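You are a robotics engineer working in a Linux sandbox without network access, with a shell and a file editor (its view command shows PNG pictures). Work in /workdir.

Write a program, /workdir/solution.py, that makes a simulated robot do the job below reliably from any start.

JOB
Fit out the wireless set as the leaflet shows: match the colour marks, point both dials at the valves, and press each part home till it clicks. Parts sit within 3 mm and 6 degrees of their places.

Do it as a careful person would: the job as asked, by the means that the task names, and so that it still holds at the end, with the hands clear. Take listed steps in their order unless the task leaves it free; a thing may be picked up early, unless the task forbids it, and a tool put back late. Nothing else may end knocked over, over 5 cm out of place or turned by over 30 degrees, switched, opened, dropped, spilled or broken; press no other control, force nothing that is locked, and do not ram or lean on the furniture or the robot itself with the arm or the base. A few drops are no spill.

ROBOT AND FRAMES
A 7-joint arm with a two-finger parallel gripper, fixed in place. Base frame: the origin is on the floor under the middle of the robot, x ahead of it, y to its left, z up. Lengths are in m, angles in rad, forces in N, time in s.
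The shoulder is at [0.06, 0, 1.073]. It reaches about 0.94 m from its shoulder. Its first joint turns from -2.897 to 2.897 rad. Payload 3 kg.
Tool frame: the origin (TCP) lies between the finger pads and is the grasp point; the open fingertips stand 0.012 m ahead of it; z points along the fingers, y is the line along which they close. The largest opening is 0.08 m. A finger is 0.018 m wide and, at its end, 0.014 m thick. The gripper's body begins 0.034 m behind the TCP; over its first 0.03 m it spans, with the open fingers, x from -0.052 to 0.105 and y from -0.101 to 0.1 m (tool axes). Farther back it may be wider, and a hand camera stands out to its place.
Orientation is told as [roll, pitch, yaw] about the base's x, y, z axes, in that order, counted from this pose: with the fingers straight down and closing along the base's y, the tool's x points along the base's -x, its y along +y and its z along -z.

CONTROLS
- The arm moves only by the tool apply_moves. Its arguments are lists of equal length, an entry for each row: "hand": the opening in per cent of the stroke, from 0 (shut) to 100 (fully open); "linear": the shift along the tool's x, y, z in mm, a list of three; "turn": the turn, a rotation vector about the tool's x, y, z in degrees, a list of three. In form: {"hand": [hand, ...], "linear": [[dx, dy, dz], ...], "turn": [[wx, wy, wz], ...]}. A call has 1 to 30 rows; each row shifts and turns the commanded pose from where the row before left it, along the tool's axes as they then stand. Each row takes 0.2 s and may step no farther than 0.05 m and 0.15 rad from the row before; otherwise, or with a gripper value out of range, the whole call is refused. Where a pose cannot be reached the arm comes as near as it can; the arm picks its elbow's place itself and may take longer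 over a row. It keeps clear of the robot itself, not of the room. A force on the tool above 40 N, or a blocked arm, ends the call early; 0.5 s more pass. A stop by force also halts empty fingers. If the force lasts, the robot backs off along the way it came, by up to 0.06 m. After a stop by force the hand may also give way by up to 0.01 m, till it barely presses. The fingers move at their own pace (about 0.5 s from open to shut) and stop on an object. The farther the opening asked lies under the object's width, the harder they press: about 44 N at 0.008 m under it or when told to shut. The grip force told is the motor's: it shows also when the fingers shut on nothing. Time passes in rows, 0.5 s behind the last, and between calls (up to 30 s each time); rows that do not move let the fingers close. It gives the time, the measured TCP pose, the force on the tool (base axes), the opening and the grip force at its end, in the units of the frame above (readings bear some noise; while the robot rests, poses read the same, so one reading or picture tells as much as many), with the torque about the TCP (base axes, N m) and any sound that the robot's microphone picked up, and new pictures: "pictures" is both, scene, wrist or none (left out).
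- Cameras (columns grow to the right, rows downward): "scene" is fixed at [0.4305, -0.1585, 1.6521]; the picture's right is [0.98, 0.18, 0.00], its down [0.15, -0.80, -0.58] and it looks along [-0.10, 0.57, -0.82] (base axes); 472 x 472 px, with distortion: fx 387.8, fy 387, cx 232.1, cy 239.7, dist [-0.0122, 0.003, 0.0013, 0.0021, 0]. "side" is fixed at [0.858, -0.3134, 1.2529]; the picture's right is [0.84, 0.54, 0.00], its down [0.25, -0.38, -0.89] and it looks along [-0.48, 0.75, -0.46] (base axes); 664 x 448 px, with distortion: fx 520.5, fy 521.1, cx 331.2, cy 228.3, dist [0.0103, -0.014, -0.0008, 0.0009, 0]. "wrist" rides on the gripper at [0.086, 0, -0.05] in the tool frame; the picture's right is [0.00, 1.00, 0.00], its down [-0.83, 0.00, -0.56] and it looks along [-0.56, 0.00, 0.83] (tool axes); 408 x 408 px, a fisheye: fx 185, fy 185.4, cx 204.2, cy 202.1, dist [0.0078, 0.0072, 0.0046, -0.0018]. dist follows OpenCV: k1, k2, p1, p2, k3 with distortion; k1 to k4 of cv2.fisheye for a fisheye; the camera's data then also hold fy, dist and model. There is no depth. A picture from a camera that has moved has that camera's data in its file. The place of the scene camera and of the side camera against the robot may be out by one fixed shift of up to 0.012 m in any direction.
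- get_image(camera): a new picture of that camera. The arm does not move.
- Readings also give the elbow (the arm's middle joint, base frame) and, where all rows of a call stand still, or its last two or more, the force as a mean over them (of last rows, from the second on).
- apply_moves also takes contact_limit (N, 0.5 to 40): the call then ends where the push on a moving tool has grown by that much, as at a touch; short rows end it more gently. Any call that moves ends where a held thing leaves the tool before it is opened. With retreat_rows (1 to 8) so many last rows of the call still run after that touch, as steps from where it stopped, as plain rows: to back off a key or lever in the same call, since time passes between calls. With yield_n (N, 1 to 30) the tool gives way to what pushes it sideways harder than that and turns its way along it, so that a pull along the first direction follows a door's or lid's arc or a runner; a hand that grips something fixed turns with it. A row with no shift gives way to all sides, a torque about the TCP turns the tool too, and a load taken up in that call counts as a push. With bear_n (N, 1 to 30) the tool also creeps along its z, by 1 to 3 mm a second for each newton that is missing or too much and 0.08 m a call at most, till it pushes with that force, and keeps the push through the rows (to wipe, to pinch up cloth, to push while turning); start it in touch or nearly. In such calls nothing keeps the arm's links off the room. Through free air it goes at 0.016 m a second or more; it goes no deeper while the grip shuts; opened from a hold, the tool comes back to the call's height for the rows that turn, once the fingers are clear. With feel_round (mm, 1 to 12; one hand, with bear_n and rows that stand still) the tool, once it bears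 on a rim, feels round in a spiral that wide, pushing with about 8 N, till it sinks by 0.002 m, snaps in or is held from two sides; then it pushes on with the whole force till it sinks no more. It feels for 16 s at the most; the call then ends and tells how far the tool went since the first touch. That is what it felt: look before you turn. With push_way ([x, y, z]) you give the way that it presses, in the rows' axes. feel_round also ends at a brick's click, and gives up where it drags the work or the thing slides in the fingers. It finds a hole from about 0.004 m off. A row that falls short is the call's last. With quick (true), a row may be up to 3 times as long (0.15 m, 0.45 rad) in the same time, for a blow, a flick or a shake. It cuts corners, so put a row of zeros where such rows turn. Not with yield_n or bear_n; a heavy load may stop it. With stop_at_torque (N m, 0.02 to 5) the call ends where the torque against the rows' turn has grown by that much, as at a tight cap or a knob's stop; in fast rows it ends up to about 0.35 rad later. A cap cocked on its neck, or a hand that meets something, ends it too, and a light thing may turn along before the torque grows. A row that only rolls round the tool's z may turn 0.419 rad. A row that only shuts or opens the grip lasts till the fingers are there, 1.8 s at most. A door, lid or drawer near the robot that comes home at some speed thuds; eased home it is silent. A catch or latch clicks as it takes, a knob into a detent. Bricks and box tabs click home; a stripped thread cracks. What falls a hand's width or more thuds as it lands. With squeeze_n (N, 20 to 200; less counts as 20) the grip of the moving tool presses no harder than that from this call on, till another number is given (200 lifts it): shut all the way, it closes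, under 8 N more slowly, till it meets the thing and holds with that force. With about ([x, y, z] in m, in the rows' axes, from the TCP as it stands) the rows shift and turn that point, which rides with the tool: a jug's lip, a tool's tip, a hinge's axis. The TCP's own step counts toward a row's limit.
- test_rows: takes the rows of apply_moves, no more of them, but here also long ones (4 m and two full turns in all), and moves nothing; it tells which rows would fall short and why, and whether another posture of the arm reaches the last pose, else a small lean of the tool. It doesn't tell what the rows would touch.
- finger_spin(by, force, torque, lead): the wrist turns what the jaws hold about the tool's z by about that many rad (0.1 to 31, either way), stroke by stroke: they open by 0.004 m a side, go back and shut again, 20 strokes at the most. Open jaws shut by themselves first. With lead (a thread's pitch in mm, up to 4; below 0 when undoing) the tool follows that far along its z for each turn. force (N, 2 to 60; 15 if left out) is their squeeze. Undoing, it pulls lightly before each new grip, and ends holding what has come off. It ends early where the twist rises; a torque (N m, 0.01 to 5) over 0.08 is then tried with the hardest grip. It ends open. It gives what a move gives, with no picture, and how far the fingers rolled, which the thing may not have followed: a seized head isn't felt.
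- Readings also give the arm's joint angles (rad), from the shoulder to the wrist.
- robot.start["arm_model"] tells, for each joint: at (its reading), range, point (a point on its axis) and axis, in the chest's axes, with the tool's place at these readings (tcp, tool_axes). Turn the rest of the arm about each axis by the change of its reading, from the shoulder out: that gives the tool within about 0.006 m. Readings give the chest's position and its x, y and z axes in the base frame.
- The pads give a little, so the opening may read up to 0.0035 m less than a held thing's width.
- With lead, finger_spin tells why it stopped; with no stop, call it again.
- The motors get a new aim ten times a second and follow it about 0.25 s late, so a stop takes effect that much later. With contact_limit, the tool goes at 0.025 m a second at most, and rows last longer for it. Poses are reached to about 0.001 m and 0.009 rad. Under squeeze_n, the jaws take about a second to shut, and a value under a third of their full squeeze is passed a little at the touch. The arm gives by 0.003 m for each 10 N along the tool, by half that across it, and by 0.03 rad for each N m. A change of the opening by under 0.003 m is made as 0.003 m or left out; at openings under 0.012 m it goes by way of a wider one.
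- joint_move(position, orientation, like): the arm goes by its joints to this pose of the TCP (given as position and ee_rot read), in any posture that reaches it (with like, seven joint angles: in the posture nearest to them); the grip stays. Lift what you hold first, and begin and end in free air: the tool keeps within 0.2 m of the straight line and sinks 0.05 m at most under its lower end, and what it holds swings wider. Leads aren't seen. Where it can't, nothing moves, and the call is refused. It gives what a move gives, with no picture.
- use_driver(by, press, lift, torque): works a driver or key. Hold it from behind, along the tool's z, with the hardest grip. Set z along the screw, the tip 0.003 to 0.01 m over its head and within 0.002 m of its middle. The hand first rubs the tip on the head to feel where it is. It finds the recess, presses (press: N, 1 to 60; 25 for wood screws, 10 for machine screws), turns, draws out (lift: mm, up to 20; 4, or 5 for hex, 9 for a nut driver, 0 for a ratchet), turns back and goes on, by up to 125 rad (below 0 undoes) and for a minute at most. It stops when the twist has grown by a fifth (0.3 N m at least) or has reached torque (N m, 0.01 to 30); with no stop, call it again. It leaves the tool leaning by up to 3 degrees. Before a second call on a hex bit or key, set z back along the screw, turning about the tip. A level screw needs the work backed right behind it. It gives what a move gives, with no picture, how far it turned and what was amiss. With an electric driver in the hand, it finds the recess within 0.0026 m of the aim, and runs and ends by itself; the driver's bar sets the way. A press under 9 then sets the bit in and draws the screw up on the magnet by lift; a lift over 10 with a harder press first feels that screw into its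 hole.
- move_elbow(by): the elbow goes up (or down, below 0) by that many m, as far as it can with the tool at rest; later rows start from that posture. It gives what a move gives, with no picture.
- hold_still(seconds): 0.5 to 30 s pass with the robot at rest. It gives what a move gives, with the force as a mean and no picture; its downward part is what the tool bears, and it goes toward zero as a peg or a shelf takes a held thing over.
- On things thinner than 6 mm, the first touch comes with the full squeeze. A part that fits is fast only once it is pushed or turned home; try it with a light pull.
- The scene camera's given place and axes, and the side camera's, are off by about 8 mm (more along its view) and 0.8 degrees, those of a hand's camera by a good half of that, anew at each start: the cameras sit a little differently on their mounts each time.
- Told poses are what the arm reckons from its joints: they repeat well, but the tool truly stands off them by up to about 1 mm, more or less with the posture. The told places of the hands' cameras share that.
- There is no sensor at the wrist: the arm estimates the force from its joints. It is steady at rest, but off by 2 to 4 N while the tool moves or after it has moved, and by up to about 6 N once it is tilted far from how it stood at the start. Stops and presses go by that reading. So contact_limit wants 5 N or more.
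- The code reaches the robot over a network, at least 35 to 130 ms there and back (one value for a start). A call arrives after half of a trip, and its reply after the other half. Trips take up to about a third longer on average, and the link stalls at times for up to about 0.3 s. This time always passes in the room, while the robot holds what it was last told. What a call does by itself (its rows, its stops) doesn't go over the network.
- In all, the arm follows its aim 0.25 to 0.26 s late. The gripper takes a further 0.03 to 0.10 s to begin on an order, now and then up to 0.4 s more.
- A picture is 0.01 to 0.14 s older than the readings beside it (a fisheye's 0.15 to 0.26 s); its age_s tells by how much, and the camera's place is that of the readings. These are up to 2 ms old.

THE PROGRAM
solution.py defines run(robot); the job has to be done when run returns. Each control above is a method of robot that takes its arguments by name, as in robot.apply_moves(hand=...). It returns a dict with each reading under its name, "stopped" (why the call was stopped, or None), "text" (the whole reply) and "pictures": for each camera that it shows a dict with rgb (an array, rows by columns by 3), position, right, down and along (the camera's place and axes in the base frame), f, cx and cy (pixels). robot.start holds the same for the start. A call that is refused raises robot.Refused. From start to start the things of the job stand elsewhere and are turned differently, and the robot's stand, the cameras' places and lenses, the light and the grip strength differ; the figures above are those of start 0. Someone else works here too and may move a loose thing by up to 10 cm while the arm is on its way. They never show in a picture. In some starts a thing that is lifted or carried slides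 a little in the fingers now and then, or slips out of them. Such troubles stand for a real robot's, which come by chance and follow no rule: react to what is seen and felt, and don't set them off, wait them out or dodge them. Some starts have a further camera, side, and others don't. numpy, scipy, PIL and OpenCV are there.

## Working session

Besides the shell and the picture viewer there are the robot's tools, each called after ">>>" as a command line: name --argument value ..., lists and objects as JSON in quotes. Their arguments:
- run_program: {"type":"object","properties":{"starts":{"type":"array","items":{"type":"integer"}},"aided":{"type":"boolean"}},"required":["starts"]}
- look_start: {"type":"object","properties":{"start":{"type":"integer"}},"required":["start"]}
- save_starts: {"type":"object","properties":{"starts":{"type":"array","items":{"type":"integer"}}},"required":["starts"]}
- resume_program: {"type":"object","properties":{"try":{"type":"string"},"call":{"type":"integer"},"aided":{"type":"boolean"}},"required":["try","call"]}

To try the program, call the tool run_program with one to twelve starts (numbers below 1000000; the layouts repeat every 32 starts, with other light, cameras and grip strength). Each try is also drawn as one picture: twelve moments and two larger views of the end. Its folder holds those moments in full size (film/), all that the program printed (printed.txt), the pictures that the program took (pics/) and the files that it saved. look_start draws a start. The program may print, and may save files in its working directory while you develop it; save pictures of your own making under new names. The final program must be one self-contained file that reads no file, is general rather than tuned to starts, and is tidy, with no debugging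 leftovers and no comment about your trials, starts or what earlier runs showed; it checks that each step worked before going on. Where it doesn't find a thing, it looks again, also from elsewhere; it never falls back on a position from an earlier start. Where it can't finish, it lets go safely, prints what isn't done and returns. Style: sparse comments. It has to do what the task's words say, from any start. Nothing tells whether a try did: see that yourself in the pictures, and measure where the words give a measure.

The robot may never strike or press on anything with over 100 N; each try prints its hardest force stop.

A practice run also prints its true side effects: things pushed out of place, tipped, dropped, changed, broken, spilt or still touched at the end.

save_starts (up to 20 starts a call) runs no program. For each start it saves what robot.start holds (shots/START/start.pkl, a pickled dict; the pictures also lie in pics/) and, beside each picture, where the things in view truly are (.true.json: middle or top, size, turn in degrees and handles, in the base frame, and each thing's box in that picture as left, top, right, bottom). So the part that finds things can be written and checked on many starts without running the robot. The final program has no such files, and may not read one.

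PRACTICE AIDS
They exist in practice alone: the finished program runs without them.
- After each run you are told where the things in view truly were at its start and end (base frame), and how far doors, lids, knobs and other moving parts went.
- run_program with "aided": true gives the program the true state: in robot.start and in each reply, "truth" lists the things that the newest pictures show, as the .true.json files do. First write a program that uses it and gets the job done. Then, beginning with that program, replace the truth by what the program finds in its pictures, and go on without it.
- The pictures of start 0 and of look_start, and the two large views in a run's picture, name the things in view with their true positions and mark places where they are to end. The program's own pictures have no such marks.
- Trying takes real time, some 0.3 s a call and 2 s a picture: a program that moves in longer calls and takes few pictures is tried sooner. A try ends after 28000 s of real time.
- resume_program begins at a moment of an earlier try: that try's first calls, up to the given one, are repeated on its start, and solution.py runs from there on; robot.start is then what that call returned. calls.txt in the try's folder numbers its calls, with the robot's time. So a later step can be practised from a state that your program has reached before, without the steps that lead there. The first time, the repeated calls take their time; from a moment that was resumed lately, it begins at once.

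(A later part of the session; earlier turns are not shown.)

```bash
cd /workdir && cat src/i_job.py
```

```text
# ---------------------------------------------------------------- the job

# Where the hand's camera looks from: its place over the set in mm, the tool's yaw and tilt.
ROUND_THE_SET = ((0, -150, 270, 0, 0), (60, -90, 230, 80, 20), (-60, -90, 230, -80, 20),
                 (0, -70, 230, -170, 10), (0, -220, 190, 0, -25), (0, -70, 260, 0, 30))
OVER_THE_TABLE = ((0, -150, 270, 0, 0), (-250, -60, 290, 20, 5), (-330, -190, 280, 30, 0),
                  (-330, -340, 270, 30, 0), (-110, -350, 250, 0, 0), (0, -220, 200, 0, -25),
                  (110, -350, 250, 0, 0), (330, -340, 270, -30, 0), (330, -190, 280, -20, 0),
                  (270, -60, 280, -10, 5))
FROM_ELSEWHERE = ((480, -270, 280, -30, 0), (200, -220, 240, 0, 0), (190, -20, 270, 0, 20),
                  (0, 0, 270, 0, 25), (-190, -20, 270, 0, 20), (-200, -220, 240, 0, 0),
                  (-480, -300, 300, 30, 0))


def title(kind):
    return kind + (" coil" if kind in COILS else " valve" if kind in VALVES else "")


def lifted(tool, by):
    """The tool drawn back upwards, square to the line along which its fingers close."""
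    return tool.shifted(by * unit(EZ - tool.R[:, 1] * tool.R[2, 1]))


def matched(kind, pose, like):
    """Of the poses that look the same, the one nearest to another."""
    if kind == "knob" or kind in VALVES:
        return Pose(pose.p, turn_onto(like.R[:, 2], pose.R[:, 2]) @ like.R)
    return max(pose @ symmetries(kind), key=lambda twin: (twin.R * like.R).sum())


def fit_held(kind, pose, view):
    """The pose of the part in the fingers, with the share of its edges that agree."""
    sight, closing = unit(pose(KINDS[kind].middle) - view.pose.p), view.tool.R[:, 1]
    across = unit(np.cross(closing, sight))
    axes = np.c_[across, closing, np.cross(across, closing)]
    prior = stiffness((1, 0.2, 0.2), (0.5, 0.08 if kind in COILS else 0.5, 0.5), axes)
    return refine(SHAPES[kind], pose, [view], prior, (6, 4, 3, 2), pivot=pose.inv()(view.tool.p),
                  lenient=True)


class Job:
    def __init__(self, robot):
        self.robot, self.arm = robot, Arm(robot)
        self.kinematics = self.arm.kinematics
        self.bench = self.colour = self.held = None
        self.doubted, self.troubles = {kind: [] for kind in KINDS}, 0

    # ------------------------------------------------------------ getting about

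    def check(self, stopped):
        if self.held and self.arm.width < 8 * MM:
            raise Trouble("a part slipped out of the hand")
        if stopped:
            raise Trouble(stopped)

    def tour(self, frame, stops):
        """Pictures from high above the table."""
        views = []
        for *place, yaw, tilt in stops:
            R = frame.R @ lean(90 + yaw, tilt)
            tool = Pose(frame(np.array(place) * MM) - R @ Arm.CAMERA, R)
            inwards = unit((self.kinematics.shoulder - tool.p) * [1, 1, 0])
            q, room = self.kinematics.solve(tool.shifted(np.arange(0, 0.3, 0.02)[:, None] * inwards))
            for posture in q[room > 0.1][:1]:
                self.arm.swing(posture)
                self.arm.follow(rest=1)
                views.append(self.arm.look())
        return views

    def travel(self, goal):
        """Up, across and down to a pose, clear of all that is known."""
        arm, room = self.arm, self.bench.room()
        points = np.vstack([BODY[::3], finger_points(arm.width)[::2]])
        if self.held:
            points = np.vstack([points, self.held.pose(self.held.shape.skin(7)[0])])
        way, kept = room.route(stack([arm.aim, goal]), arm.joints, points)
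        if kept < len(room.MARGINS): note("travel", kept) #dev
        if kept < 2:
            self.bench.failures.append(goal)
            raise Trouble("no clear way")
        self.check(arm.lift_to(way[0]))
        for before, q in zip(way, way[1:]):
            if np.abs(q - before).max() > 0.01:
                arm.swing(q)
        self.check(arm.follow(goal, step=0.02, rest=1))

    def rise(self):
        """Straight up till the hand is above everything on the table, as far as the joints allow."""
        tool = lifted(self.arm.aim, 0.02)
        low = tool(np.vstack([BODY, FINGERS]))[:, 2].min() - self.bench.chassis.p[2]
        if low < 0.16:
            self.arm.follow(tool)
            self.arm.lift_to(self.kinematics.raised(tool, self.arm.joints, 0.16 - low))

    def withdraw(self):
        """Takes the open hand high over the front of the table."""
        self.rise()
        self.arm.grip(0.08)
        self.travel(self.bench.chassis @ Pose((0, -0.24, 0.28), lean(90)))

    # ------------------------------------------------------------ looking

    def locate(self):
        """Finds the set, and with it how the hand's camera sits."""
        pictures = self.robot.start["pictures"]
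        for attempt, table in enumerate((0.74, 0.74, 0.71, 0.77)):
            if attempt:
                pictures = {name: self.arm.picture(name) for name in pictures}
            views = [View(picture) for name, picture in pictures.items() if name == "scene" or attempt]
            near, _ = max((find_set(view, table, find_set(view, table)[0]) for view in views),
                          key=lambda found: found[1])
            chassis = calibrate(self.tour(near, ROUND_THE_SET), near)
            if chassis:
                self.bench = Bench(self.kinematics, chassis)
                return
        raise Trouble("the set was not found")

    def relocate(self, view):
        """Takes the set's pose anew from a picture of it from above."""
        chassis, others = self.bench.chassis, self.bench.fixed()[2:]
        pose, share = refine(SET, chassis, [view], FLAT, others=others)
        if share < 0.45:
            pose, _ = find_set(view, chassis.p[2])
            pose, share = refine(SET, pose, [view], FLAT, (12, 8, 5, 3, 2, 1.5))
        note("relocate", share, (pose.p - chassis.p) / MM, rotvec(pose.R @ chassis.R.T) / DEG) #dev
        if share > 0.45 and np.abs(pose(0.1 * np.eye(3)) - chassis(0.1 * np.eye(3))).max() > 1.2 * MM:
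            self.bench.chassis = pose

    def read(self, view, carve=False):
        terrain = self.bench.terrain
        colour = read_colours(view, terrain.frame, self.colour)
        self.colour = colour if self.colour is None else self.colour
        if carve:
            terrain.carve(view, self.bench.chassis)
        return view

    def survey(self):
        """Maps the table afresh and finds all parts that are not fitted yet."""
        bench, views, terrain = self.bench, [], Terrain(self.bench.terrain.frame)
        wanted = Counter(kind for kind, _ in bench.missing())
        for stops in OVER_THE_TABLE, FROM_ELSEWHERE:
            new = self.tour(terrain.frame, stops)
            if not views:
                self.relocate(new[0])
            bench.terrain, bench.loose = terrain, []
            views += [self.read(view, carve=True) for view in new]
            terrain.outline()
            terrain.clear(PLINTH, bench.chassis, 6 * MM)
            search, where = Search(views, terrain, bench.fixed()), terrain.exposed()
            for kind in filter(wanted.get, KINDS):
                found = search.find(kind, wanted[kind], where, self.doubted[kind])
                bench.loose += [Part(kind, pose, merit) for merit, pose in found]
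            if sum(part.merit > 0.45 for part in bench.loose) == sum(wanted.values()):
                break
        for part in bench.loose:
            terrain.clear(part.shape, part.pose, 0.012)
        dev_survey(self, views) #dev

    def search(self, views, part):
        near = [(shape, pose) for shape, pose in self.bench.things(part)
                if np.linalg.norm(pose(shape.skin(12)[0]) - part.middle, axis=1).min() < 0.2]
        return Search(views, self.bench.terrain, near)

    def close_views(self, place):
        """Pictures of a place from above, from two sides."""
        side, yaw, tilt = combinations(range(7), range(0, 360, 30), (-20, 0, 20, 35))
        R, at, views = lean(yaw, tilt), side * np.pi / 3, []
        sights = unit(np.c_[np.cos(at), np.sin(at), 0 * at] * 0.6 * (side[:, None] > 0) + EZ)
        tools = Pose(place + 0.175 * sights - R @ Arm.CAMERA, R)
        seen = -np.einsum("ni,nij->nj", sights, R)
        costs = self.bench.room().costs(tools.shifted(-0.015 * EZ), 0.08, {0: 0})[0] + 0.7 * (side > 0)
        costs[(seen @ Arm.SIGHT < 0.78) | (seen[:, 0] < -0.6)] = np.inf
        for _ in range(2):
            i = (costs - (R * self.arm.aim.R).sum((1, 2)) / 4).argmin()
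            if np.isfinite(costs[i]):
                self.travel(tools[i])
                self.arm.grip(0.08)
                views.append(self.read(self.arm.look(), carve=True))
                costs += 10 * np.maximum(sights @ sights[i] - 0.8, 0) ** 0.5
        return views

    def inspect(self, part):
        """Looks closely at a part, and around it if it is not there."""
        terrain, kind = self.bench.terrain, part.kind
        views = self.close_views(part.middle)
        if not views:
            part.inspected = True
            return
        search = self.search(views, part)
        merit, pose = search.examine(kind, part.middle)
        if merit < 0.55:
            gap = np.linalg.norm(terrain.places - terrain.frame.inv()(part.middle)[:2], axis=2)
            found = self.search(views, part).find(kind, 1, (gap < 0.13) & terrain.table)
            merit, pose = max([(merit, pose), *found], key=lambda find: find[0])
        leeway = 0.05 * min(count_near(self.doubted[kind], part.middle), 2)  # nothing better was found
        prior, fits = stiffness((2, 2, 0.15), (0.3, 0.3, 3)), [(0, None)]
        if merit > 0.42 - leeway:
            fits.append(search.confirm(kind, pose, prior))
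        if 0.2 < merit < 0.55 < part.merit:
            fits.append(search.confirm(kind, part.pose, prior))
        share, pose = max(fits, key=lambda fit: fit[0])
        dev_seen("inspect", self, part, (merit, share), pose, views) #dev
        if share < 0.46 - leeway:
            if part.merit < 0.55:
                self.doubted[kind].append(part.middle)
            self.bench.loose.remove(part)
            raise Trouble("a part is not where it was seen")
        moved = np.linalg.norm(pose(KINDS[kind].middle) - part.middle)
        part.pose, part.merit, part.inspected = levelled(kind, pose), max(merit, 0.6), moved < 0.04
        terrain.clear(part.shape, part.pose, 0.008)

    def recheck(self, part):
        """The part's pose as seen from just above it, if it still lies about where it did."""
        view = self.read(self.arm.look())
        search = self.search([view], part)
        share, pose = search.confirm(part.kind, part.pose, stiffness((0.5, 0.5, 0.15), (0.3, 0.3, 1)))
        dev_seen("recheck", self, part, (share, share), pose, [view]) #dev
        racked = part.kind in VALVES and part.pose.R[2, 2] > 0.99
        if share < (0.65 if not part.inspected else 0.3 if racked else 0.45):
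            return None
        if part.kind == "dial" and pose.R[2, 2] > 0.9:
            return trued(view, search.pointer(pose, [0])) or (pose if part.inspected else None)
        return matched(part.kind, pose, part.pose)

    # ------------------------------------------------------------ handling

    def approach(self, part, move):
        """Hovers over a part; returns the move as corrected by a last look, if it still holds."""
        self.arm.grip(move.opening)
        self.travel(lifted(move.start, 0.02).shifted(0.02 * EZ))
        pose = self.recheck(part)
        if pose is None:
            if part.inspected:
                self.bench.failures.append(move.start)
            self.inspect(part)
            return None
        start, part.pose = pose @ part.pose.inv() @ move.start, pose
        before, now = self.bench.room(part).costs(stack([move.start, start]), move.opening, {0: 0})[0]
        if not alike(start, move.start, 8) or now > before + 3:
            part.pose = levelled(part.kind, pose)
            return None
        if not move.width:
            move = move._replace(end=start.shifted(move.end.p - move.start.p))
        self.check(self.arm.follow(lifted(start, 0.022)))
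        return move._replace(start=start)

    def drag(self, part, move):
        arm = self.arm
        arm.touch_down(move.start.shifted(-0.006 * EZ), 0.012)
        sunk = np.clip(arm.pose.p[2] - move.start.p[2], -4 * MM, 4 * MM) - 3 * MM
        arm.follow(move.start.shifted(sunk * EZ), step=0.002)
        note("drag", sunk / MM, arm.force) #dev
        arm.follow(move.end.shifted(sunk * EZ), step=0.005, rest=1, contact_limit=16)
        note("dragged", (arm.pose.p - move.end.p) / MM, arm.force) #dev
        part.pose = part.pose.shifted((arm.pose.p - move.start.p) * [1, 1, 0])
        part.moves += 1
        arm.follow(arm.aim.shifted(0.03 * EZ))

    def pick(self, part, move):
        """Takes a part and lifts it; returns whether it is in the hand."""
        arm = self.arm
        arm.settle(move.start, contact_limit=8)
        error = move.start.inv()(arm.pose.p)
        if np.linalg.norm(error) < 2.5 * MM:
            arm.grip(0)
            note("gripped", arm.width / MM, move.width / MM, error / MM, arm.force) #dev
        least = move.width - 6 * MM if move.seated else 0.7 * move.width
        if arm.opening or not least < arm.width < move.width + 2.5 * MM:
            note("missed", error / MM, arm.force) #dev
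            self.bench.failures.append(move.start)
            arm.grip(move.opening)
            arm.follow(lifted(move.start, 0.025))
            return False
        self.bench.loose.remove(part)
        self.held, part.pose = part, (move.start.inv() @ part.pose).shifted(-error * [1, 0, 1])
        dev_held("closed", self) #dev
        self.check(arm.follow(lifted(arm.aim, 0.03), step=0.015))
        return True

    def let_go(self, opening, pose):
        """Opens the hand and lifts it off the part, which is left at a pose."""
        part, self.held = self.held, None
        part.pose, part.moves = pose, part.moves + 1
        self.bench.loose.append(part)
        self.arm.grip(opening)
        self.arm.follow(lifted(self.arm.aim, 0.025), step=0.01)

    def put_down(self, move):
        self.travel(move.end.shifted(0.02 * EZ))
        self.arm.touch_down(move.end, 0.008)
        note("put", (self.arm.pose.p - move.end.p) / MM, self.arm.force) #dev
        self.let_go(move.release, move.goal)

    def put_aside(self):
        """Lays what the hand holds on an open spot."""
        part, room = self.held, self.bench.room()
        grasp = Grasps(part.pose.inv()[None], np.array([self.arm.width + 2 * MM]), np.zeros(1))
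        move = plan_staging(room, part.kind, self.arm.pose @ part.pose, grasp)
        if np.isinf(move.cost):
            move = plan_tumble(room, part.kind, self.arm.pose @ part.pose, grasp)
        if np.isinf(move.cost):
            raise Trouble("no room to lay a part down")
        self.put_down(move)

    def align(self, move):
        """From a picture over the seat: the tool's pose with the held part home."""
        arm, part, bench = self.arm, self.held, self.bench
        view = arm.look()
        pose, share = fit_held(part.kind, arm.pose @ part.pose, view)
        exact = trued(view, pose) if part.kind == "dial" else None
        if exact and alike(exact, pose, 12):
            pose = exact
        others = bench.fixed()[2:] + [(part.shape, pose)]
        near, seen = refine(SET, bench.chassis, [view], stiffness((0.4, 0.4, 0.2), (0.02, 0.02, 0.2)),
                            others=others, pivot=bench.chassis.inv()(move.goal.p))
        dev_align(self, view, pose, share, near, seen, move) #dev
        if share > 0.4:
            part.pose = arm.pose.inv() @ pose
        seat = near @ bench.chassis.inv() @ move.goal if seen > 0.3 else move.goal
        seat = matched(part.kind, seat, pose)
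        goal = seat @ part.pose.inv()
        if np.isinf(bench.room().costs(goal[None], move.release, {0: 0})[0][0]):
            goal = Pose(seat.p - move.end.R @ part.pose.p, move.end.R)
        return goal, seat

    def insert(self, move):
        """Feels the held part into its socket, presses it and lets go."""
        arm, kind = self.arm, self.held.kind
        rim = 9.5 * MM if kind in ("knob", "dial") else 12.5 * MM
        self.travel(move.end.shifted((rim + 0.012) * EZ))
        goal, seat = self.align(move)
        arm.clicked, lowest = False, goal.p[2] - 3.5 * MM

        def on_rim():
            return not arm.clicked and arm.pose.p[2] - goal.p[2] > rim - 4 * MM

        self.check(arm.settle(goal.shifted((rim + 3.5 * MM) * EZ), 0.8 * MM, step=0.005))
        arm.follow(arm.aim.shifted(-0.01 * EZ), step=0.0025)
        arm.press(11, lowest)
        note("try", (arm.pose.p[2] - goal.p[2]) / MM, arm.force) #dev
        if on_rim():
            arm.feel(4 if kind in VALVES else 6)
            note("felt", (arm.pose.p - goal.p) @ self.bench.chassis.R / MM, arm.force) #dev
        astray = np.linalg.norm((arm.pose.p - goal.p)[:2]) > 5.5 * MM
        if not on_rim():
            arm.press(20 if astray else 33 if kind in VALVES else 27, lowest)
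        arm.ease()
        self.check(None)
        if not arm.clicked and (on_rim() or astray or kind in VALVES):
            self.bench.failures.append(move.end)
            raise Trouble("it did not go into its socket")
        self.let_go(move.release, seat)

    def press_home(self, part):
        """Presses on top of a part with shut fingertips, till it clicks."""
        arm = self.arm
        top = part.pose.p + EZ * part.shape.skin(1.5)[0][:, 2].max()
        hands, awkward = fingertips(top[None])
        costs = self.bench.room().costs(hands.shifted(5 * MM * EZ), 0, {0: 0})[0] + 6 * awkward
        if np.isinf(costs.min()):
            return
        hand = hands[costs.argmin()]
        arm.follow(arm.aim.shifted(0.03 * EZ))
        arm.grip(0)
        self.travel(hand.shifted(0.025 * EZ))
        arm.settle(hand.shifted(0.014 * EZ))
        arm.touch_down(arm.aim.shifted(-0.017 * EZ), 0.014)
        arm.press(37, hand.p[2] - 3 * MM)
        note("pressed", arm.clicked, (arm.pose.p - hand.p) / MM) #dev
        arm.ease()
        arm.follow(arm.aim.shifted(0.03 * EZ))

    # ------------------------------------------------------------ the steps

    def fit(self, part, move):
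        """Takes the held part to its seat; returns whether it clicked home there."""
        self.insert(move)
        if not self.arm.clicked:
            self.press_home(part)
        return self.arm.clicked

    def next_move(self, kind, seat):
        """The next move towards filling a seat and its part; no move, if that needs a look first."""
        bench = self.bench
        move, part = bench.plan(kind, seat)
        wanted = [other for other in bench.loose if other.kind == kind]
        unseen = [other for other in wanted if not other.inspected]
        if unseen and (np.isinf(move.cost) or part not in wanted):
            return None, unseen[0]
        if np.isinf(move.cost):
            for other in wanted:  # it may be hemmed in by mere shadows
                bench.terrain.clear(other.shape, other.pose, 0.035)
            move, part = bench.plan(kind, seat)
        dev_plan(self, kind, seat, move, part) #dev
        if np.isinf(move.cost):
            raise Trouble("no way to get at one")
        delicate = part.merit < 0.6 or move.cost > 7 or move.seated and kind in COILS
        return None if delicate and not part.inspected else move, part

    def advance(self, kind, seat):
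        """Takes one step towards filling a seat: a look, a drag, a move or the fitting itself."""
        move, part = self.next_move(kind, seat)
        if move is None:
            self.inspect(part)
            return
        move = self.approach(part, move)
        if move is None:
            return
        part.inspected = False
        if not move.width:
            self.drag(part, move)
            self.inspect(part)
        elif not self.pick(part, move):
            self.inspect(part)
        elif not move.seated:
            self.put_down(move)
        elif self.fit(part, move):
            self.bench.loose.remove(part)
            self.bench.fitted.append((kind, seat))
        else:
            self.inspect(part)

    def free_hand(self):
        self.rise()
        if self.held and self.arm.width > 8 * MM:
            self.put_aside()
        self.held = None
        self.withdraw()

    def fill(self, kind, seat):
        """Works on one seat till it is filled, or till too much has gone wrong."""
        enough = self.troubles + 5
        for _ in range(30):
            if (kind, seat) in self.bench.fitted or self.troubles >= enough:
                return
            try:
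                if self.bench.stale:
                    self.free_hand()
                    self.survey()
                    self.bench.stale = False
                self.advance(kind, seat)
            except Exception as trouble:
                print(f"While fitting the {title(kind)}: {trouble}")
                dev_trouble(self, trouble) #dev
                self.troubles, self.bench.stale = self.troubles + 1, True

    def work(self):
        self.locate()
        self.survey()
        dev_stop(self) #dev
        for step in STEPS:
            for kind, seat in self.bench.order(step) * 2:
                self.fill(kind, seat)
        for kind, seat in self.bench.missing():
            self.fill(kind, seat)

    def finish(self):
        """Leaves the hand empty and clear, and tells what is not done."""
        for attempt in range(4 if self.bench else 0):
            try:
                if attempt > 1 and self.held:
                    self.arm.follow(self.arm.aim.shifted(-0.3 * EZ), contact_limit=6)
                    self.let_go(self.arm.width + 0.01, self.arm.pose @ self.held.pose)
                self.free_hand()
                break
            except Exception as trouble:
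                print(f"While clearing the hand: {trouble}")
        dev_review(self) #dev
        missing = self.bench.missing() if self.bench else sum(STEPS, [])
        for kind, seat in missing:
            print(f"Not done: the {title(kind)}, {seat.p[0] / MM:+.0f} mm from the set's middle.")
        if not missing:
            print("All parts clicked home.")


def run(robot):
    dev_begin(robot) #dev
    job = Job(robot)
    try:
        job.work()
    except Exception as trouble:
        print(f"Stopped: {trouble}")
        dev_trouble(job, trouble) #dev
    finally:
        job.finish()
```

```bash
cd /workdir && cat devtail.py dumps.py t51.py t47.py lg.sh ed.py
```

```text
import sys, time, pickle, traceback
np.set_printoptions(precision=1, suppress=True, linewidth=170)
DEV = dict(robot=None, n=0, calls=0, t0=time.time(), truth=[], clock=0)
NAMES={'silver valve':'silver','blue valve':'blue','orange valve':'orange','red coil':'red','yellow coil':'yellow','green coil':'green','crystal detector':'detector','white link plug':'link','tuning dial':'dial','small cream knob':'knob'}
MIDS=dict(link=6,detector=9,red=21,yellow=23,green=25,knob=10,dial=12,silver=43.5,blue=43.5,orange=43.5)
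def note(*a): print('%4d %4.0f'%(DEV['calls'],time.time()-DEV['t0']),*[round(float(x),2) if isinstance(x,(float,np.floating)) else x for x in a],file=DEV['log'])
def dev_begin(robot):
    DEV['robot']=robot; DEV['log']=open('log.txt','w',buffering=1); DEV['t0']=time.time()
    for name in ('apply_moves','joint_move','get_image'):
        def wrap(f,name=name):
            def g(**k):
                DEV['calls']+=1; r=f(**k)
                if name=='get_image': DEV['truth']=r.get('truth',[])
                return r
            return g
        setattr(robot,name,wrap(getattr(robot,name)))
def dev_reading(arm):
    if (time.time()-DEV['t0']>DEV.get('limit',12000) or DEV['calls']>DEV.get('most',1400)) and not DEV.get('over'): DEV['over']=1; raise Abort()
    if DEV.get('joints'): note('   q',arm.joints,arm.pose.p*100)
    r=arm.reading; h=[l[:120] for l in r['text'].split('\n') if l.startswith('heard')]
    if r['stopped'] or h: note('  >>',str(r['stopped'])[:150],h,arm.force,'w',arm.width*1000)
def dev_true(kind,pose):
    c=pose(EZ*MIDS[kind]*MM); ts=[t for t in DEV['truth'] if NAMES.get(t['name'])==kind]
    if not ts: return ''
    t=min(ts,key=lambda t:np.linalg.norm(c-t['centre']))
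    return 'ERR %s tilt %.0f/%s'%((c-t['centre'])/MM,angle(pose.R[:,2],EZ)/DEG,t['tilt'])
def dev_crop(view,shape,poses,tag):
    P=[view.project(p(Edges(view,shape,p).points)) for p in poses]; c=view.project(poses[0](shape.skin(7)[0].mean(0)))
    lo=np.clip(c-70,0,408-140).astype(int); im=cv2.resize(view.rgb[lo[1]:lo[1]+140,lo[0]:lo[0]+140,::-1],None,fx=2.4,fy=2.4,interpolation=cv2.INTER_CUBIC)
    for px,col in zip(P,((255,0,255),(0,255,0))):
        for u in ((px-lo+.5)*2.4-.5).round().astype(int): cv2.circle(im,(int(u[0]),int(u[1])),0,col,-1)
    cv2.putText(im,'%d %s'%(DEV['calls'],tag),(2,12),0,.45,(0,255,255)); cv2.imwrite('m%04d_%s.png'%(DEV['calls'],tag.split()[0]),im)
def dev_pack(v): return (v.data,v.tool.p.copy(),v.tool.R.copy(),v.opening,v.mount.p.copy(),v.mount.R.copy())
def dev_dump(tag,job,views,**k):
    b=job.bench; T=b.terrain
    pickle.dump(dict(views=[dev_pack(v) for v in views],chassis=(b.chassis.p.copy(),b.chassis.R.copy()),frame=(T.frame.p.copy(),T.frame.R.copy()),terrain=(T.height.astype('f2'),T.boards,T.table),colour=job.colour,
        loose=[(p.kind,p.pose.p.copy(),p.pose.R.copy(),p.merit) for p in b.loose],fitted=[(k_,s.p.copy()) for k_,s in b.fitted],truth=DEV['truth'],**k),open('d%04d_%s.pkl'%(DEV['calls'],tag),'wb'))
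def dev_survey(job,views):
    S=job.bench.chassis; note('survey',len(views),' '.join('%s(%.0f,%.0f)%.0f'%(p.kind[:3],*(S.inv()(p.middle)/MM)[:2],p.merit*100) for p in job.bench.loose)); dev_dump('survey',job,views)
def dev_seen(tag,job,part,merits,pose,views):
    merit=merits[1]
    if pose is None: note(tag,part.kind,'NONE')
    else:
        q=matched(part.kind,pose,part.pose); note(tag,part.kind,*merits,'moved',(q(KINDS[part.kind].middle)-part.middle)/MM,np.linalg.norm(rotvec(q.R@part.pose.R.T))/DEG,dev_true(part.kind,pose))
    if views: dev_crop(views[-1],part.shape,[pose or part.pose],'%s %s %.2f'%(tag,part.kind,merit)); dev_dump(tag,job,views,part=(part.kind,part.pose.p.copy(),part.pose.R.copy()))
def dev_held(tag,job):
    if not DEV.get('extra',0): return
    v=job.arm.look(); p=job.held; e=job.arm.pose@p.pose; f,sh=fit_held(p.kind,e,v); R=v.tool.R
    note(tag,sh,'d',(f.p-e.p)@R/MM,rotvec(f.R@e.R.T)@R/DEG,'model',dev_true(p.kind,e)); dev_dump(tag,job,[v],part=(p.kind,e.p.copy(),e.R.copy()))
def dev_align(job,view,pose,share,near,seen,move):
    p=job.held; e=job.arm.pose@p.pose; S=job.bench.chassis; R=view.tool.R
    note('align',p.kind,share,'d',(pose.p-e.p)@R/MM,rotvec(pose.R@e.R.T)@R/DEG,'set',seen,((near@S.inv()@move.goal).p-move.goal.p)/MM,'model',dev_true(p.kind,e),'fit',dev_true(p.kind,pose))
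    dev_crop(view,p.shape,[pose],'align %s %.2f'%(p.kind,share)); dev_dump('align',job,[view],part=(p.kind,e.p.copy(),e.R.copy()),goal=(move.goal.p.copy(),move.goal.R.copy()))
def dev_desc(S,t):
    R=S.R.T@t.R; return '(az%.0f ln%.0f cam%+.0f)'%(np.arctan2(-R[1,2],-R[0,2])/DEG,np.arccos(min(-R[2,2],1))/DEG,np.arcsin(R[2,0])/DEG)
def dev_plan(job,kind,seat,m,part):
    S=job.bench.chassis
    if np.isinf(m.cost): dev_dump('noplan',job,[]); return note('PLAN none',kind,seat.p[0]*1000)
    what='fit' if m.seated else 'drag' if not m.width else 'stage' if part.kind==kind else 'park'
    note('PLAN',what,part.kind,(S.inv()(part.middle)/MM).round(),'->',(S.inv()(m.goal(KINDS[part.kind].middle))/MM).round()[:2],'c%.1f'%m.cost,dev_desc(S,m.start),dev_desc(S,m.end))
class Abort(BaseException): pass
def dev_trouble(job,t):
    note('TROUBLE',t)
    if not isinstance(t,Trouble): traceback.print_exc(file=DEV['log'])
    if job.troubles>=DEV.get('troubles',7): raise Abort()
def dev_stop(job):
    if 'steps' in DEV:
        global STEPS
        STEPS=tuple(STEPS[i] for i in DEV['steps'])
def dev_review(job):
    if not job.bench or job.held: return
    b=job.bench; V=[job.read(v) for v in job.tour(b.chassis,((0,-120,250,0,0),(0,-220,190,0,-25)))]; dev_dump('review',job,V); out=[]
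    for k,s in b.fitted:
        S=Search(V,b.terrain,[t for t in b.fixed() if np.linalg.norm(t[1].p-(b.chassis@s).p)>1e-3]); P=b.chassis@s
        p,sh=refine(SHAPES[k],P,V,stiffness(1,1),(4,3,2),S.neighbours(P),KINDS[k].middle,lenient=True); out.append('%s %.2f %s'%(k[:3],sh,(p.p-P.p)/MM)+(' ptr %.0f'%(rotvec(S.pointer(P,[0,1]).R@P.R.T)[2]/DEG) if k=='dial' else ''))
    note('review',*out); note('DONE',len(b.fitted),'troubles',job.troubles)
_run=run
def run(robot):
    try: _run(robot)
    except Abort: note('ABORT'); print('ABORT')
    except Exception: traceback.print_exc(file=DEV['log']); print('CRASH')
def dev_restore(robot,start,f):
    dev_begin(robot); first=pickle.load(open('/workdir/shots/%d/start.pkl'%start,'rb'))
    for k in ('arm_model','chest position','chest axes'): robot.start[k]=first[k]
    job=Job(robot); d=pickle.load(open('/workdir/runs/'+f,'rb')); b=job.bench=Bench(job.kinematics,Pose(*d['chassis'])); T=b.terrain=Terrain(Pose(*d['frame']))
    T.height,T.boards,T.table=d['terrain'][0].astype(float),d['terrain'][1],d['terrain'][2]; job.colour=d['colour']; job.arm.mount=Pose(*d['views'][0][4:6])
    b.loose=[Part(k,Pose(p,R),m) for k,p,R,m in d['loose']]
    b.fitted=[pl for pl in sum(STEPS,[]) if any(k==pl[0] and np.allclose(p,pl[1].p) for k,p in d['fitted'])]
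    job.arm.opening=min(0.08,job.arm.width); return job
from dev import *
load('abcdefghi')
np.set_printoptions(precision=1,suppress=True,linewidth=170)
NAMES={'silver valve':'silver','blue valve':'blue','orange valve':'orange','red coil':'red','yellow coil':'yellow','green coil':'green','crystal detector':'detector','white link plug':'link','tuning dial':'dial','small cream knob':'knob'}
MIDS=dict(link=6,detector=9,red=21,yellow=23,green=25,knob=10,dial=12,silver=43.5,blue=43.5,orange=43.5)
class D: pass
def undump(f):
    d=pickle.load(open(f,'rb')); o=D(); o.f=f; o.name=f.split('/')[-2][:3]+'/'+f.split('/')[-2].split('start')[1]+':'+f.split('/')[-1][1:5]; o.raw=d
    o.views=[View(a,Pose(mp,mR),Pose(p,R),w) for a,p,R,w,mp,mR in d['views']]
    o.chassis=Pose(*d['chassis']); o.terrain=T=Terrain(Pose(*d['frame'])); T.height,T.boards,T.table=d['terrain'][0].astype(float),d['terrain'][1],d['terrain'][2]
    o.colour=d['colour']; o.truth=d['truth']; o.loose=[Part(k,Pose(p,R),m) for k,p,R,m in d['loose']]; o.fitted=[(k,Pose(p)) for k,p in d['fitted']]
    if 'part' in d: o.kind,o.pose=d['part'][0],Pose(*d['part'][1:])
    if 'goal' in d: o.goal=Pose(*d['goal'])
    return o
def bench(o,start=None):
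    B=Bench(Kinematics(pickle.load(open(f'shots/{start}/start.pkl','rb'))) if start is not None else None,o.chassis); B.terrain,B.loose,B.fitted=o.terrain,o.loose,o.fitted; return B
def err(o,kind,pose):
    c=pose(EZ*MIDS[kind]*MM); ts=[t for t in o.truth if NAMES.get(t['name'])==kind]
    if not ts: return np.full(3,np.nan)
    t=min(ts,key=lambda t:np.linalg.norm(c-t['centre'])); return (c-t['centre'])/MM
def crop(view,shape,poses,tag,r=70,sc=2.4):
    P=[view.project(p(Edges(view,shape,p).points)) for p in poses]; c=view.project(poses[0](shape.skin(7)[0].mean(0)))
    lo=np.clip(c-r,0,408-2*r).astype(int); im=cv2.resize(view.rgb[lo[1]:lo[1]+2*r,lo[0]:lo[0]+2*r,::-1],None,fx=sc,fy=sc,interpolation=cv2.INTER_CUBIC)
    for px,col in zip(P,((255,0,255),(0,255,0))):
        for u in ((px-lo+.5)*sc-.5).round().astype(int): cv2.circle(im,(int(u[0]),int(u[1])),0,col,-1)
    cv2.putText(im,tag,(2,12),0,.45,(0,255,255)); return im
from dumps import *
def prep(f):
    o=undump(f); B=bench(o)
    B.fitted=[pl for pl in sum(STEPS,[]) if any(k==pl[0] and np.allclose(p.p,pl[1].p) for k,p in o.fitted)]
    for v in o.views: read_colours(v,o.terrain.frame,o.colour)
    return o,B
def parts(S,kind,pose,ch):
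    sh=SHAPES[kind]; views=[S.views[i] for i in ch]
    _,share=refine(sh,pose,views,stiffness(.1,.1),(2,1.5),S.neighbours(pose),KINDS[kind].middle); _,len_=refine(sh,pose,views,stiffness(.1,.1),(2,1.5),S.neighbours(pose),KINDS[kind].middle,lenient=True)
    return dict(score=S.agreement(sh,pose.p[None],pose.R[None],ch)[0].round(2),share=round(share,2),lenient=round(len_,2),apart=round(S.apart(sh,pose,ch),2))
if __name__=='__main__':
    ims=[]
    for f,kind,place in (('runs/025_start32/d0506_inspect.pkl','silver',(-290,-83,64)),('runs/025_start32/d0660_survey.pkl','silver',(-290,-83,64)),('runs/025_start37/d0238_survey.pkl','detector',(254,-142,28))):
        o,B=prep(f); S=Search(o.views,o.terrain,B.fixed()); place=o.chassis(np.array(place)*MM); ch=S.nearest(place,4)
        m,p=S.examine(kind,place); print(f,m)
        print([ (o.chassis.inv()(q)*1000).round() for q in S.blobs(kind,o.terrain.exposed(),12)])
        if p is None: sc,p=S.settle(kind,place,KINDS[kind].rests[0]._replace(height=.0645),ch)
        print(parts(S,kind,p,ch),err(o,kind,p))
        ims+=[crop(o.views[i],SHAPES[kind],[p],str(i),40,4) for i in ch]+[np.zeros((320,320,3),np.uint8)]*(4-len(ch))
    mont(ims,'v/a.png',4,1)
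from dumps import *
np.set_printoptions(precision=2,suppress=True,linewidth=170)
for f,st,kind in (('runs/024_start20/d0347_inspect.pkl',20,'red'),('runs/024_start29/d0328_inspect.pkl',29,'yellow'),('runs/024_start31/d0358_inspect.pkl',31,'yellow'),('runs/024_start31/d0416_inspect.pkl',31,'yellow')):
    if not os.path.exists(f'shots/{st}/start.pkl'): print('no shot',st); continue
    o=undump(f); B=bench(o,st); K=B.kinematics
    seat=[s for k,s in sum(STEPS,[]) if k==kind][0]; m,part=B.plan(kind,seat); print(f,m.cost,K.low,K.high)
    goal=lifted(m.start,.02).shifted(.02*EZ); cur=o.views[-1].tool
    q,room=K.solve(stack([cur,m.start,goal])); print(q,room)
    pts=np.vstack([BODY[::3],finger_points(m.opening)[::2]]); R=B.room()
    for qq in R.routes(stack([cur,goal]),q[0],pts):
        ok=((qq>K.low)&(qq<K.high)); 
        way=np.vstack([np.linspace(a,b,int(np.abs(a-b).max()/0.04)+2) for a,b in zip(qq,qq[1:])]); tools=Pose(*K.forward(way)[:2])
        c=R.clearance(tools.shifted(-.015*EZ),pts); fo=R.forearm(way)
        print(ok.all(1),c.min(),fo.min(),c.argmin(),len(c),qq[2],qq[3])
#!/bin/bash
# short log
grep -v "press \|  >> None\|force on the tool changed" runs/$1/log.txt | sed 's/ model ERR/ mE/; s/ fit ERR/ fE/; s/; the commanded pose is now the measured one//; s/  */ /g; s/\[ /[/g; s/\. / /g' | cut -c1-${2:-170}
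def sub(p,*pairs):
    p='/workdir/'+p; s=open(p).read()
    for a,b in zip(pairs[::2],pairs[1::2]):
        assert s.count(a)==1,(p,a,s.count(a)); s=s.replace(a,b)
    open(p,'w').write(s)
```

```bash
cd /workdir && ./lg.sh 026_start53 200 | sed -n 1,400p | grep -v "travel" | awk 'NR>55' | head -90; ls shots | tr '\n' ' '
```

```text
 291 1117 recheck green 0.91 0.91 moved [0.5 -0.3 0.1] 0.64 ERR [0 0.1 -0.9] tilt 90/90
 294 1123 gripped 47.6 49.75 [-0.1 0.2 0.1] [0.1 -1.6 0.2]
 299 1145 put [0.3 0.6 1.6] [1 -1.8 1.2]
 301 1147 PLAN fit green [-362 -326 8.] -> [-14 5.] c0.3 (az135 ln30 cam-30) (az180 ln60 cam+60)
 309 1159 inspect green 0.63 0.91 moved [-1 0.7 -1 ] 0.43 ERR [-0.5 0.7 -0.9] tilt 90/90
 309 1164 PLAN stage green [-363 -327 7.] -> [-362 -326.] c5.8 (az179 ln0 cam+0) (az86 ln0 cam+0)
 313 1172 recheck green 0.87 0.87 moved [1.7 -2.3 0 ] 0.14 ERR [-22.9 49.4 -0.9] tilt 90/90
 315 1175 missed [-0.2 -0.2 -13.7] [-0.9 -3.7 0.5]
 324 1192 inspect green 0.66 0.92 moved [22.6 -48.9 -0.1] 1.58 ERR [-0.5 0.7 -0.9] tilt 90/90
 324 1198 PLAN stage green [-312 -302 7.] -> [-352 -324.] c6.6 (az179 ln0 cam+0) (az47 ln0 cam+0)
 328 1207 recheck green 0.87 0.87 moved [0.5 -0 0 ] 0.57 ERR [0.1 0.6 -0.9] tilt 90/90
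 331 1213 gripped 49.3 49.59 [0.3 0 0.2] [0.2 -3.8 -0.2]
 336 1229 put [0.5 -0.1 0.4] [-0.5 -1.1 0.3]
 338 1232 PLAN fit green [-352 -324 8.] -> [-14 5.] c0.4 (az60 ln30 cam-30) (az180 ln60 cam+60)
 346 1246 inspect green 0.62 0.91 moved [-0.1 0.5 -1 ] 0.44 ERR [-0.3 0.3 -0.9] tilt 90/90
 346 1248 PLAN stage green [-352 -324 7.] -> [-360 -324.] c7.8 (az179 ln0 cam+0) (az106 ln0 cam-0)
 350 1260 recheck green 0.84 0.84 moved [-0.3 -0 0.1] 0.2 ERR [-0.5 0.3 -0.8] tilt 90/90
 353 1266 gripped 48.7 49.7 [0.3 -0.2 0.1] [-0.4 -0.8 -1.1]
 358 1278 put [0.3 0.1 -0.2] [-1 -1.6 -1.4]
 360 1282 PLAN fit green [-360 -324 8.] -> [-14 5.] c0.3 (az120 ln30 cam-30) (az180 ln60 cam+60)
 368 1298 inspect green 0.66 0.93 moved [-0.6 0.6 -0.9] 0.57 ERR [-0.6 0.2 -0.9] tilt 90/90
 368 1301 PLAN stage green [-361 -325 7.] -> [-360 -324.] c9.8 (az179 ln0 cam-0) (az125 ln0 cam-0)
 372 1311 recheck green 0.86 0.86 moved [-0.2 -0.5 0.1] 0.15 ERR [-0.9 -0.3 -0.7] tilt 90/90
 377 1317 gripped 48.7 49.7 [0 0.9 -0.3] [-0.8 -3.6 1.2]
 382 1325 put [0.1 0.2 0.6] [-0.6 -2.1 1.7]
 384 1328 PLAN fit green [-360 -324 8.] -> [-14 5.] c0.3 (az120 ln30 cam-30) (az180 ln60 cam+60)
 392 1342 inspect green 0.66 0.94 moved [-0.2 1 -1 ] 0.27 ERR [-0.4 0.8 -0.9] tilt 90/90
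 392 1346 PLAN stage green [-361 -325 7.] -> [-360 -324.] c11.8 (az179 ln0 cam-0) (az141 ln0 cam-0)
 396 1354 recheck green 0.88 0.88 moved [-0.2 -0.2 0.1] 0.11 ERR [-0.6 0.5 -0.8] tilt 90/90
 399 1359 gripped 48.7 49.7 [-0.1 -0.2 -0.2] [-1.8 -1.1 0.7]
 403 1367 put [-0.2 -0 -0.3] [-0.1 -3.9 0.1]
 405 1370 PLAN fit green [-360 -324 8.] -> [-14 5.] c0.3 (az120 ln30 cam-30) (az180 ln60 cam+60)
 413 1384 inspect green 0.64 0.9 moved [-0.4 0.6 -1 ] 0.11 ERR [-0.6 0.4 -0.9] tilt 90/90
 413 1387 PLAN stage green [-361 -325 7.] -> [-360 -324.] c13.8 (az179 ln0 cam-0) (az152 ln0 cam-0)
 417 1395 recheck green 0.9 0.9 moved [-0.1 -0.6 0.1] 0.13 ERR [-0.6 -0.3 -0.8] tilt 90/90
 420 1401 gripped 48.7 49.71 [-0.1 -0.1 0 ] [-0.5 -2.2 -0.6]
 424 1411 put [-0.1 -0.1 0.5] [-0.6 -1.2 -0.8]
 426 1414 PLAN fit green [-360 -324 8.] -> [-14 5.] c0.3 (az120 ln30 cam-30) (az180 ln60 cam+60)
 434 1427 inspect green 0.67 0.92 moved [-0.1 1.2 -0.9] 0.12 ERR [-0.2 0.9 -0.9] tilt 90/90
 434 1429 PLAN stage green [-362 -324 7.] -> [-360 -324.] c15.8 (az179 ln0 cam-0) (az132 ln0 cam-0)
 438 1438 recheck green 0.85 0.85 moved [-0.2 -0.6 0.1] 0.34 ERR [-0.4 0.3 -0.7] tilt 90/90
 441 1443 gripped 48.7 49.7 [0.3 0 0.1] [-1.2 -2 1 ]
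 445 1451 put [-0.3 0.3 -0.3] [0.5 -1.8 -1.2]
 447 1455 PLAN fit green [-360 -324 8.] -> [-14 5.] c0.3 (az120 ln30 cam-30) (az180 ln60 cam+60)
 455 1469 inspect green 0.65 0.93 moved [-0.6 1.2 -0.9] 0.16 ERR [-0.7 0.9 -0.9] tilt 90/90
 455 1480 PLAN stage green [-362 -325 7.] -> [-360 -324.] c17.8 (az179 ln0 cam-0) (az127 ln0 cam-0)
 459 1491 recheck green 0.9 0.9 moved [-0 -0.5 0.1] 0.28 ERR [-0.7 0.4 -0.7] tilt 90/90
 462 1496 gripped 48.7 49.7 [-0.2 -0.2 -0 ] [0.9 -1.9 0.9]
 466 1505 put [0.1 0.7 -0.5] [0 -3.4 -0.2]
 468 1509 PLAN fit green [-360 -324 8.] -> [-14 5.] c0.3 (az120 ln30 cam-30) (az180 ln60 cam+60)
 476 1525 inspect green 0.66 0.93 moved [-0.3 1.2 -1 ] 0.67 ERR [-0.4 0.9 -0.9] tilt 90/90
 476 1531 PLAN stage green [-362 -325 7.] -> [-360 -324.] c19.8 (az179 ln0 cam-0) (az129 ln0 cam-0)
 480 1542 recheck green 0.86 0.86 moved [-0.4 -0.6 0.1] 0.14 ERR [-0.8 0.2 -0.7] tilt 90/90
 483 1549 gripped 48.4 49.7 [-0.1 0.1 0.3] [-0.4 -1.4 0.4]
 488 1563 put [-0.3 -0 0.2] [0.3 -3.6 -0.5]
 490 1566 PLAN fit green [-360 -324 8.] -> [-14 5.] c0.3 (az120 ln30 cam-30) (az180 ln60 cam+60)
 498 1579 inspect green 0.66 0.91 moved [-0.6 1.3 -0.9] 0.17 ERR [-0.7 0 -0.9] tilt 90/90
 498 1587 PLAN stage green [-362 -325 7.] -> [-360 -324.] c21.8 (az179 ln0 cam-0) (az148 ln0 cam-0)
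 502 1597 recheck green 0.87 0.87 moved [0 -0.5 0.1] 0.05 ERR [-0.7 -0.4 -0.7] tilt 90/90
 505 1603 gripped 48.7 49.7 [-0.1 -0.3 -0 ] [0.3 -2.3 0.2]
 509 1612 put [0.1 0.4 -0.6] [-0.9 -1.4 0 ]
 511 1615 PLAN fit green [-360 -324 8.] -> [-14 5.] c0.3 (az120 ln30 cam-30) (az180 ln60 cam+60)
 519 1628 inspect green 0.63 0.91 moved [-0 1.3 -0.9] 0.5 ERR [-1.1 -0.1 -0.9] tilt 90/90
 519 1631 PLAN stage green [-362 -324 7.] -> [-360 -324.] c23.8 (az179 ln0 cam-0) (az141 ln0 cam-0)
 523 1643 recheck green 0.88 0.88 moved [-0.2 -0.4 0.1] 0.24 ERR [-1.4 -0.4 -0.7] tilt 90/90
 526 1649 gripped 48.7 49.7 [0.2 -0.3 -0.2] [0 -1.8 0.8]
 530 1657 put [0.1 -0 -0.1] [0.3 -1.4 0.5]
 532 1661 PLAN fit green [-360 -324 8.] -> [-14 5.] c0.3 (az120 ln30 cam-30) (az180 ln60 cam+60)
 540 1674 inspect green 0.63 0.9 moved [-0.6 1.1 -0.9] 0.94 ERR [-0.6 0.6 -0.8] tilt 90/90
 540 1680 PLAN stage green [-361 -325 7.] -> [-360 -324.] c25.8 (az179 ln0 cam-0) (az127 ln0 cam-0)
 544 1690 recheck green 0.86 0.86 moved [-0.2 -0.7 0.1] 0.1 ERR [-0.8 -0 -0.7] tilt 90/90
 547 1697 gripped 48.4 49.7 [-0.2 0.1 -0.1] [1.7 -3.4 0.1]
 552 1709 put [-0.4 -0 -0.3] [-0.2 -2.2 0.4]
 554 1712 PLAN fit green [-360 -324 8.] -> [-14 5.] c0.3 (az120 ln30 cam-30) (az180 ln60 cam+60)
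 562 1728 inspect green 0.63 0.91 moved [-0.2 1.2 -0.9] 0.2 ERR [-0.3 -0.1 -0.9] tilt 90/90
 562 1731 PLAN stage green [-362 -325 7.] -> [-360 -324.] c27.8 (az179 ln0 cam-0) (az141 ln0 cam-0)
 566 1740 recheck green 0.87 0.87 moved [-0.1 -0.3 0.1] 0.19 ERR [-0.4 -0.5 -0.7] tilt 90/90
 569 1745 gripped 48.7 49.7 [-0 -0.1 -0.4] [0.2 -2.1 0.3]
 573 1752 put [0.3 0.2 -0.3] [0.7 -2.1 0.7]
 575 1756 PLAN fit green [-360 -324 8.] -> [-14 5.] c0.3 (az120 ln30 cam-30) (az180 ln60 cam+60)
 583 1772 inspect green 0.65 0.93 moved [-0.3 1.1 -1 ] 0.66 ERR [-0.4 0.7 -0.9] tilt 90/90
 583 1781 PLAN stage green [-362 -325 7.] -> [-360 -324.] c29.8 (az179 ln0 cam-0) (az152 ln0 cam-0)
 587 1791 recheck green 0.89 0.89 moved [-0.2 -0.6 0.1] 0.04 ERR [-0.6 0.1 -0.8] tilt 90/90
 592 1798 gripped 48.4 49.71 [-0.1 0.4 0.6] [-1 -1.7 0.3]
 593 1799 >> stopped in row 2: the held thing left the tool [] [-1 -1.1 0.6] w 9.0
 593 1799 TROUBLE stopped in row 2: the held thing left the tool
 628 1851 relocate 0.75 [-0.1 -0.2 0 ] [0 -0 0.]
 628 1881 survey 10 gre(-373,-312)66 yel(318,-237)64 red(97,-290)72 blu(-226,-10)51 ora(-359,0)52 sil(-361,-226)77 sil(-256,-289)76 sil(-293,-5)51
 628 1882 PLAN stage green [-373 -312 7.] -> [-364 -332.] c4.6 (az179 ln0 cam-0) (az96 ln0 cam-0)
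 633 1920 recheck green 0.85 0.85 moved [-0.8 -0.8 0.2] 0.48 ERR [-1 0.4 -0.7] tilt 90/90
0 1 10 11 12 13 14 15 16 17 18 19 2 20 21 22 23 24 25 26 27 28 29 3 30 31 4 5 6 7 8 9 
```

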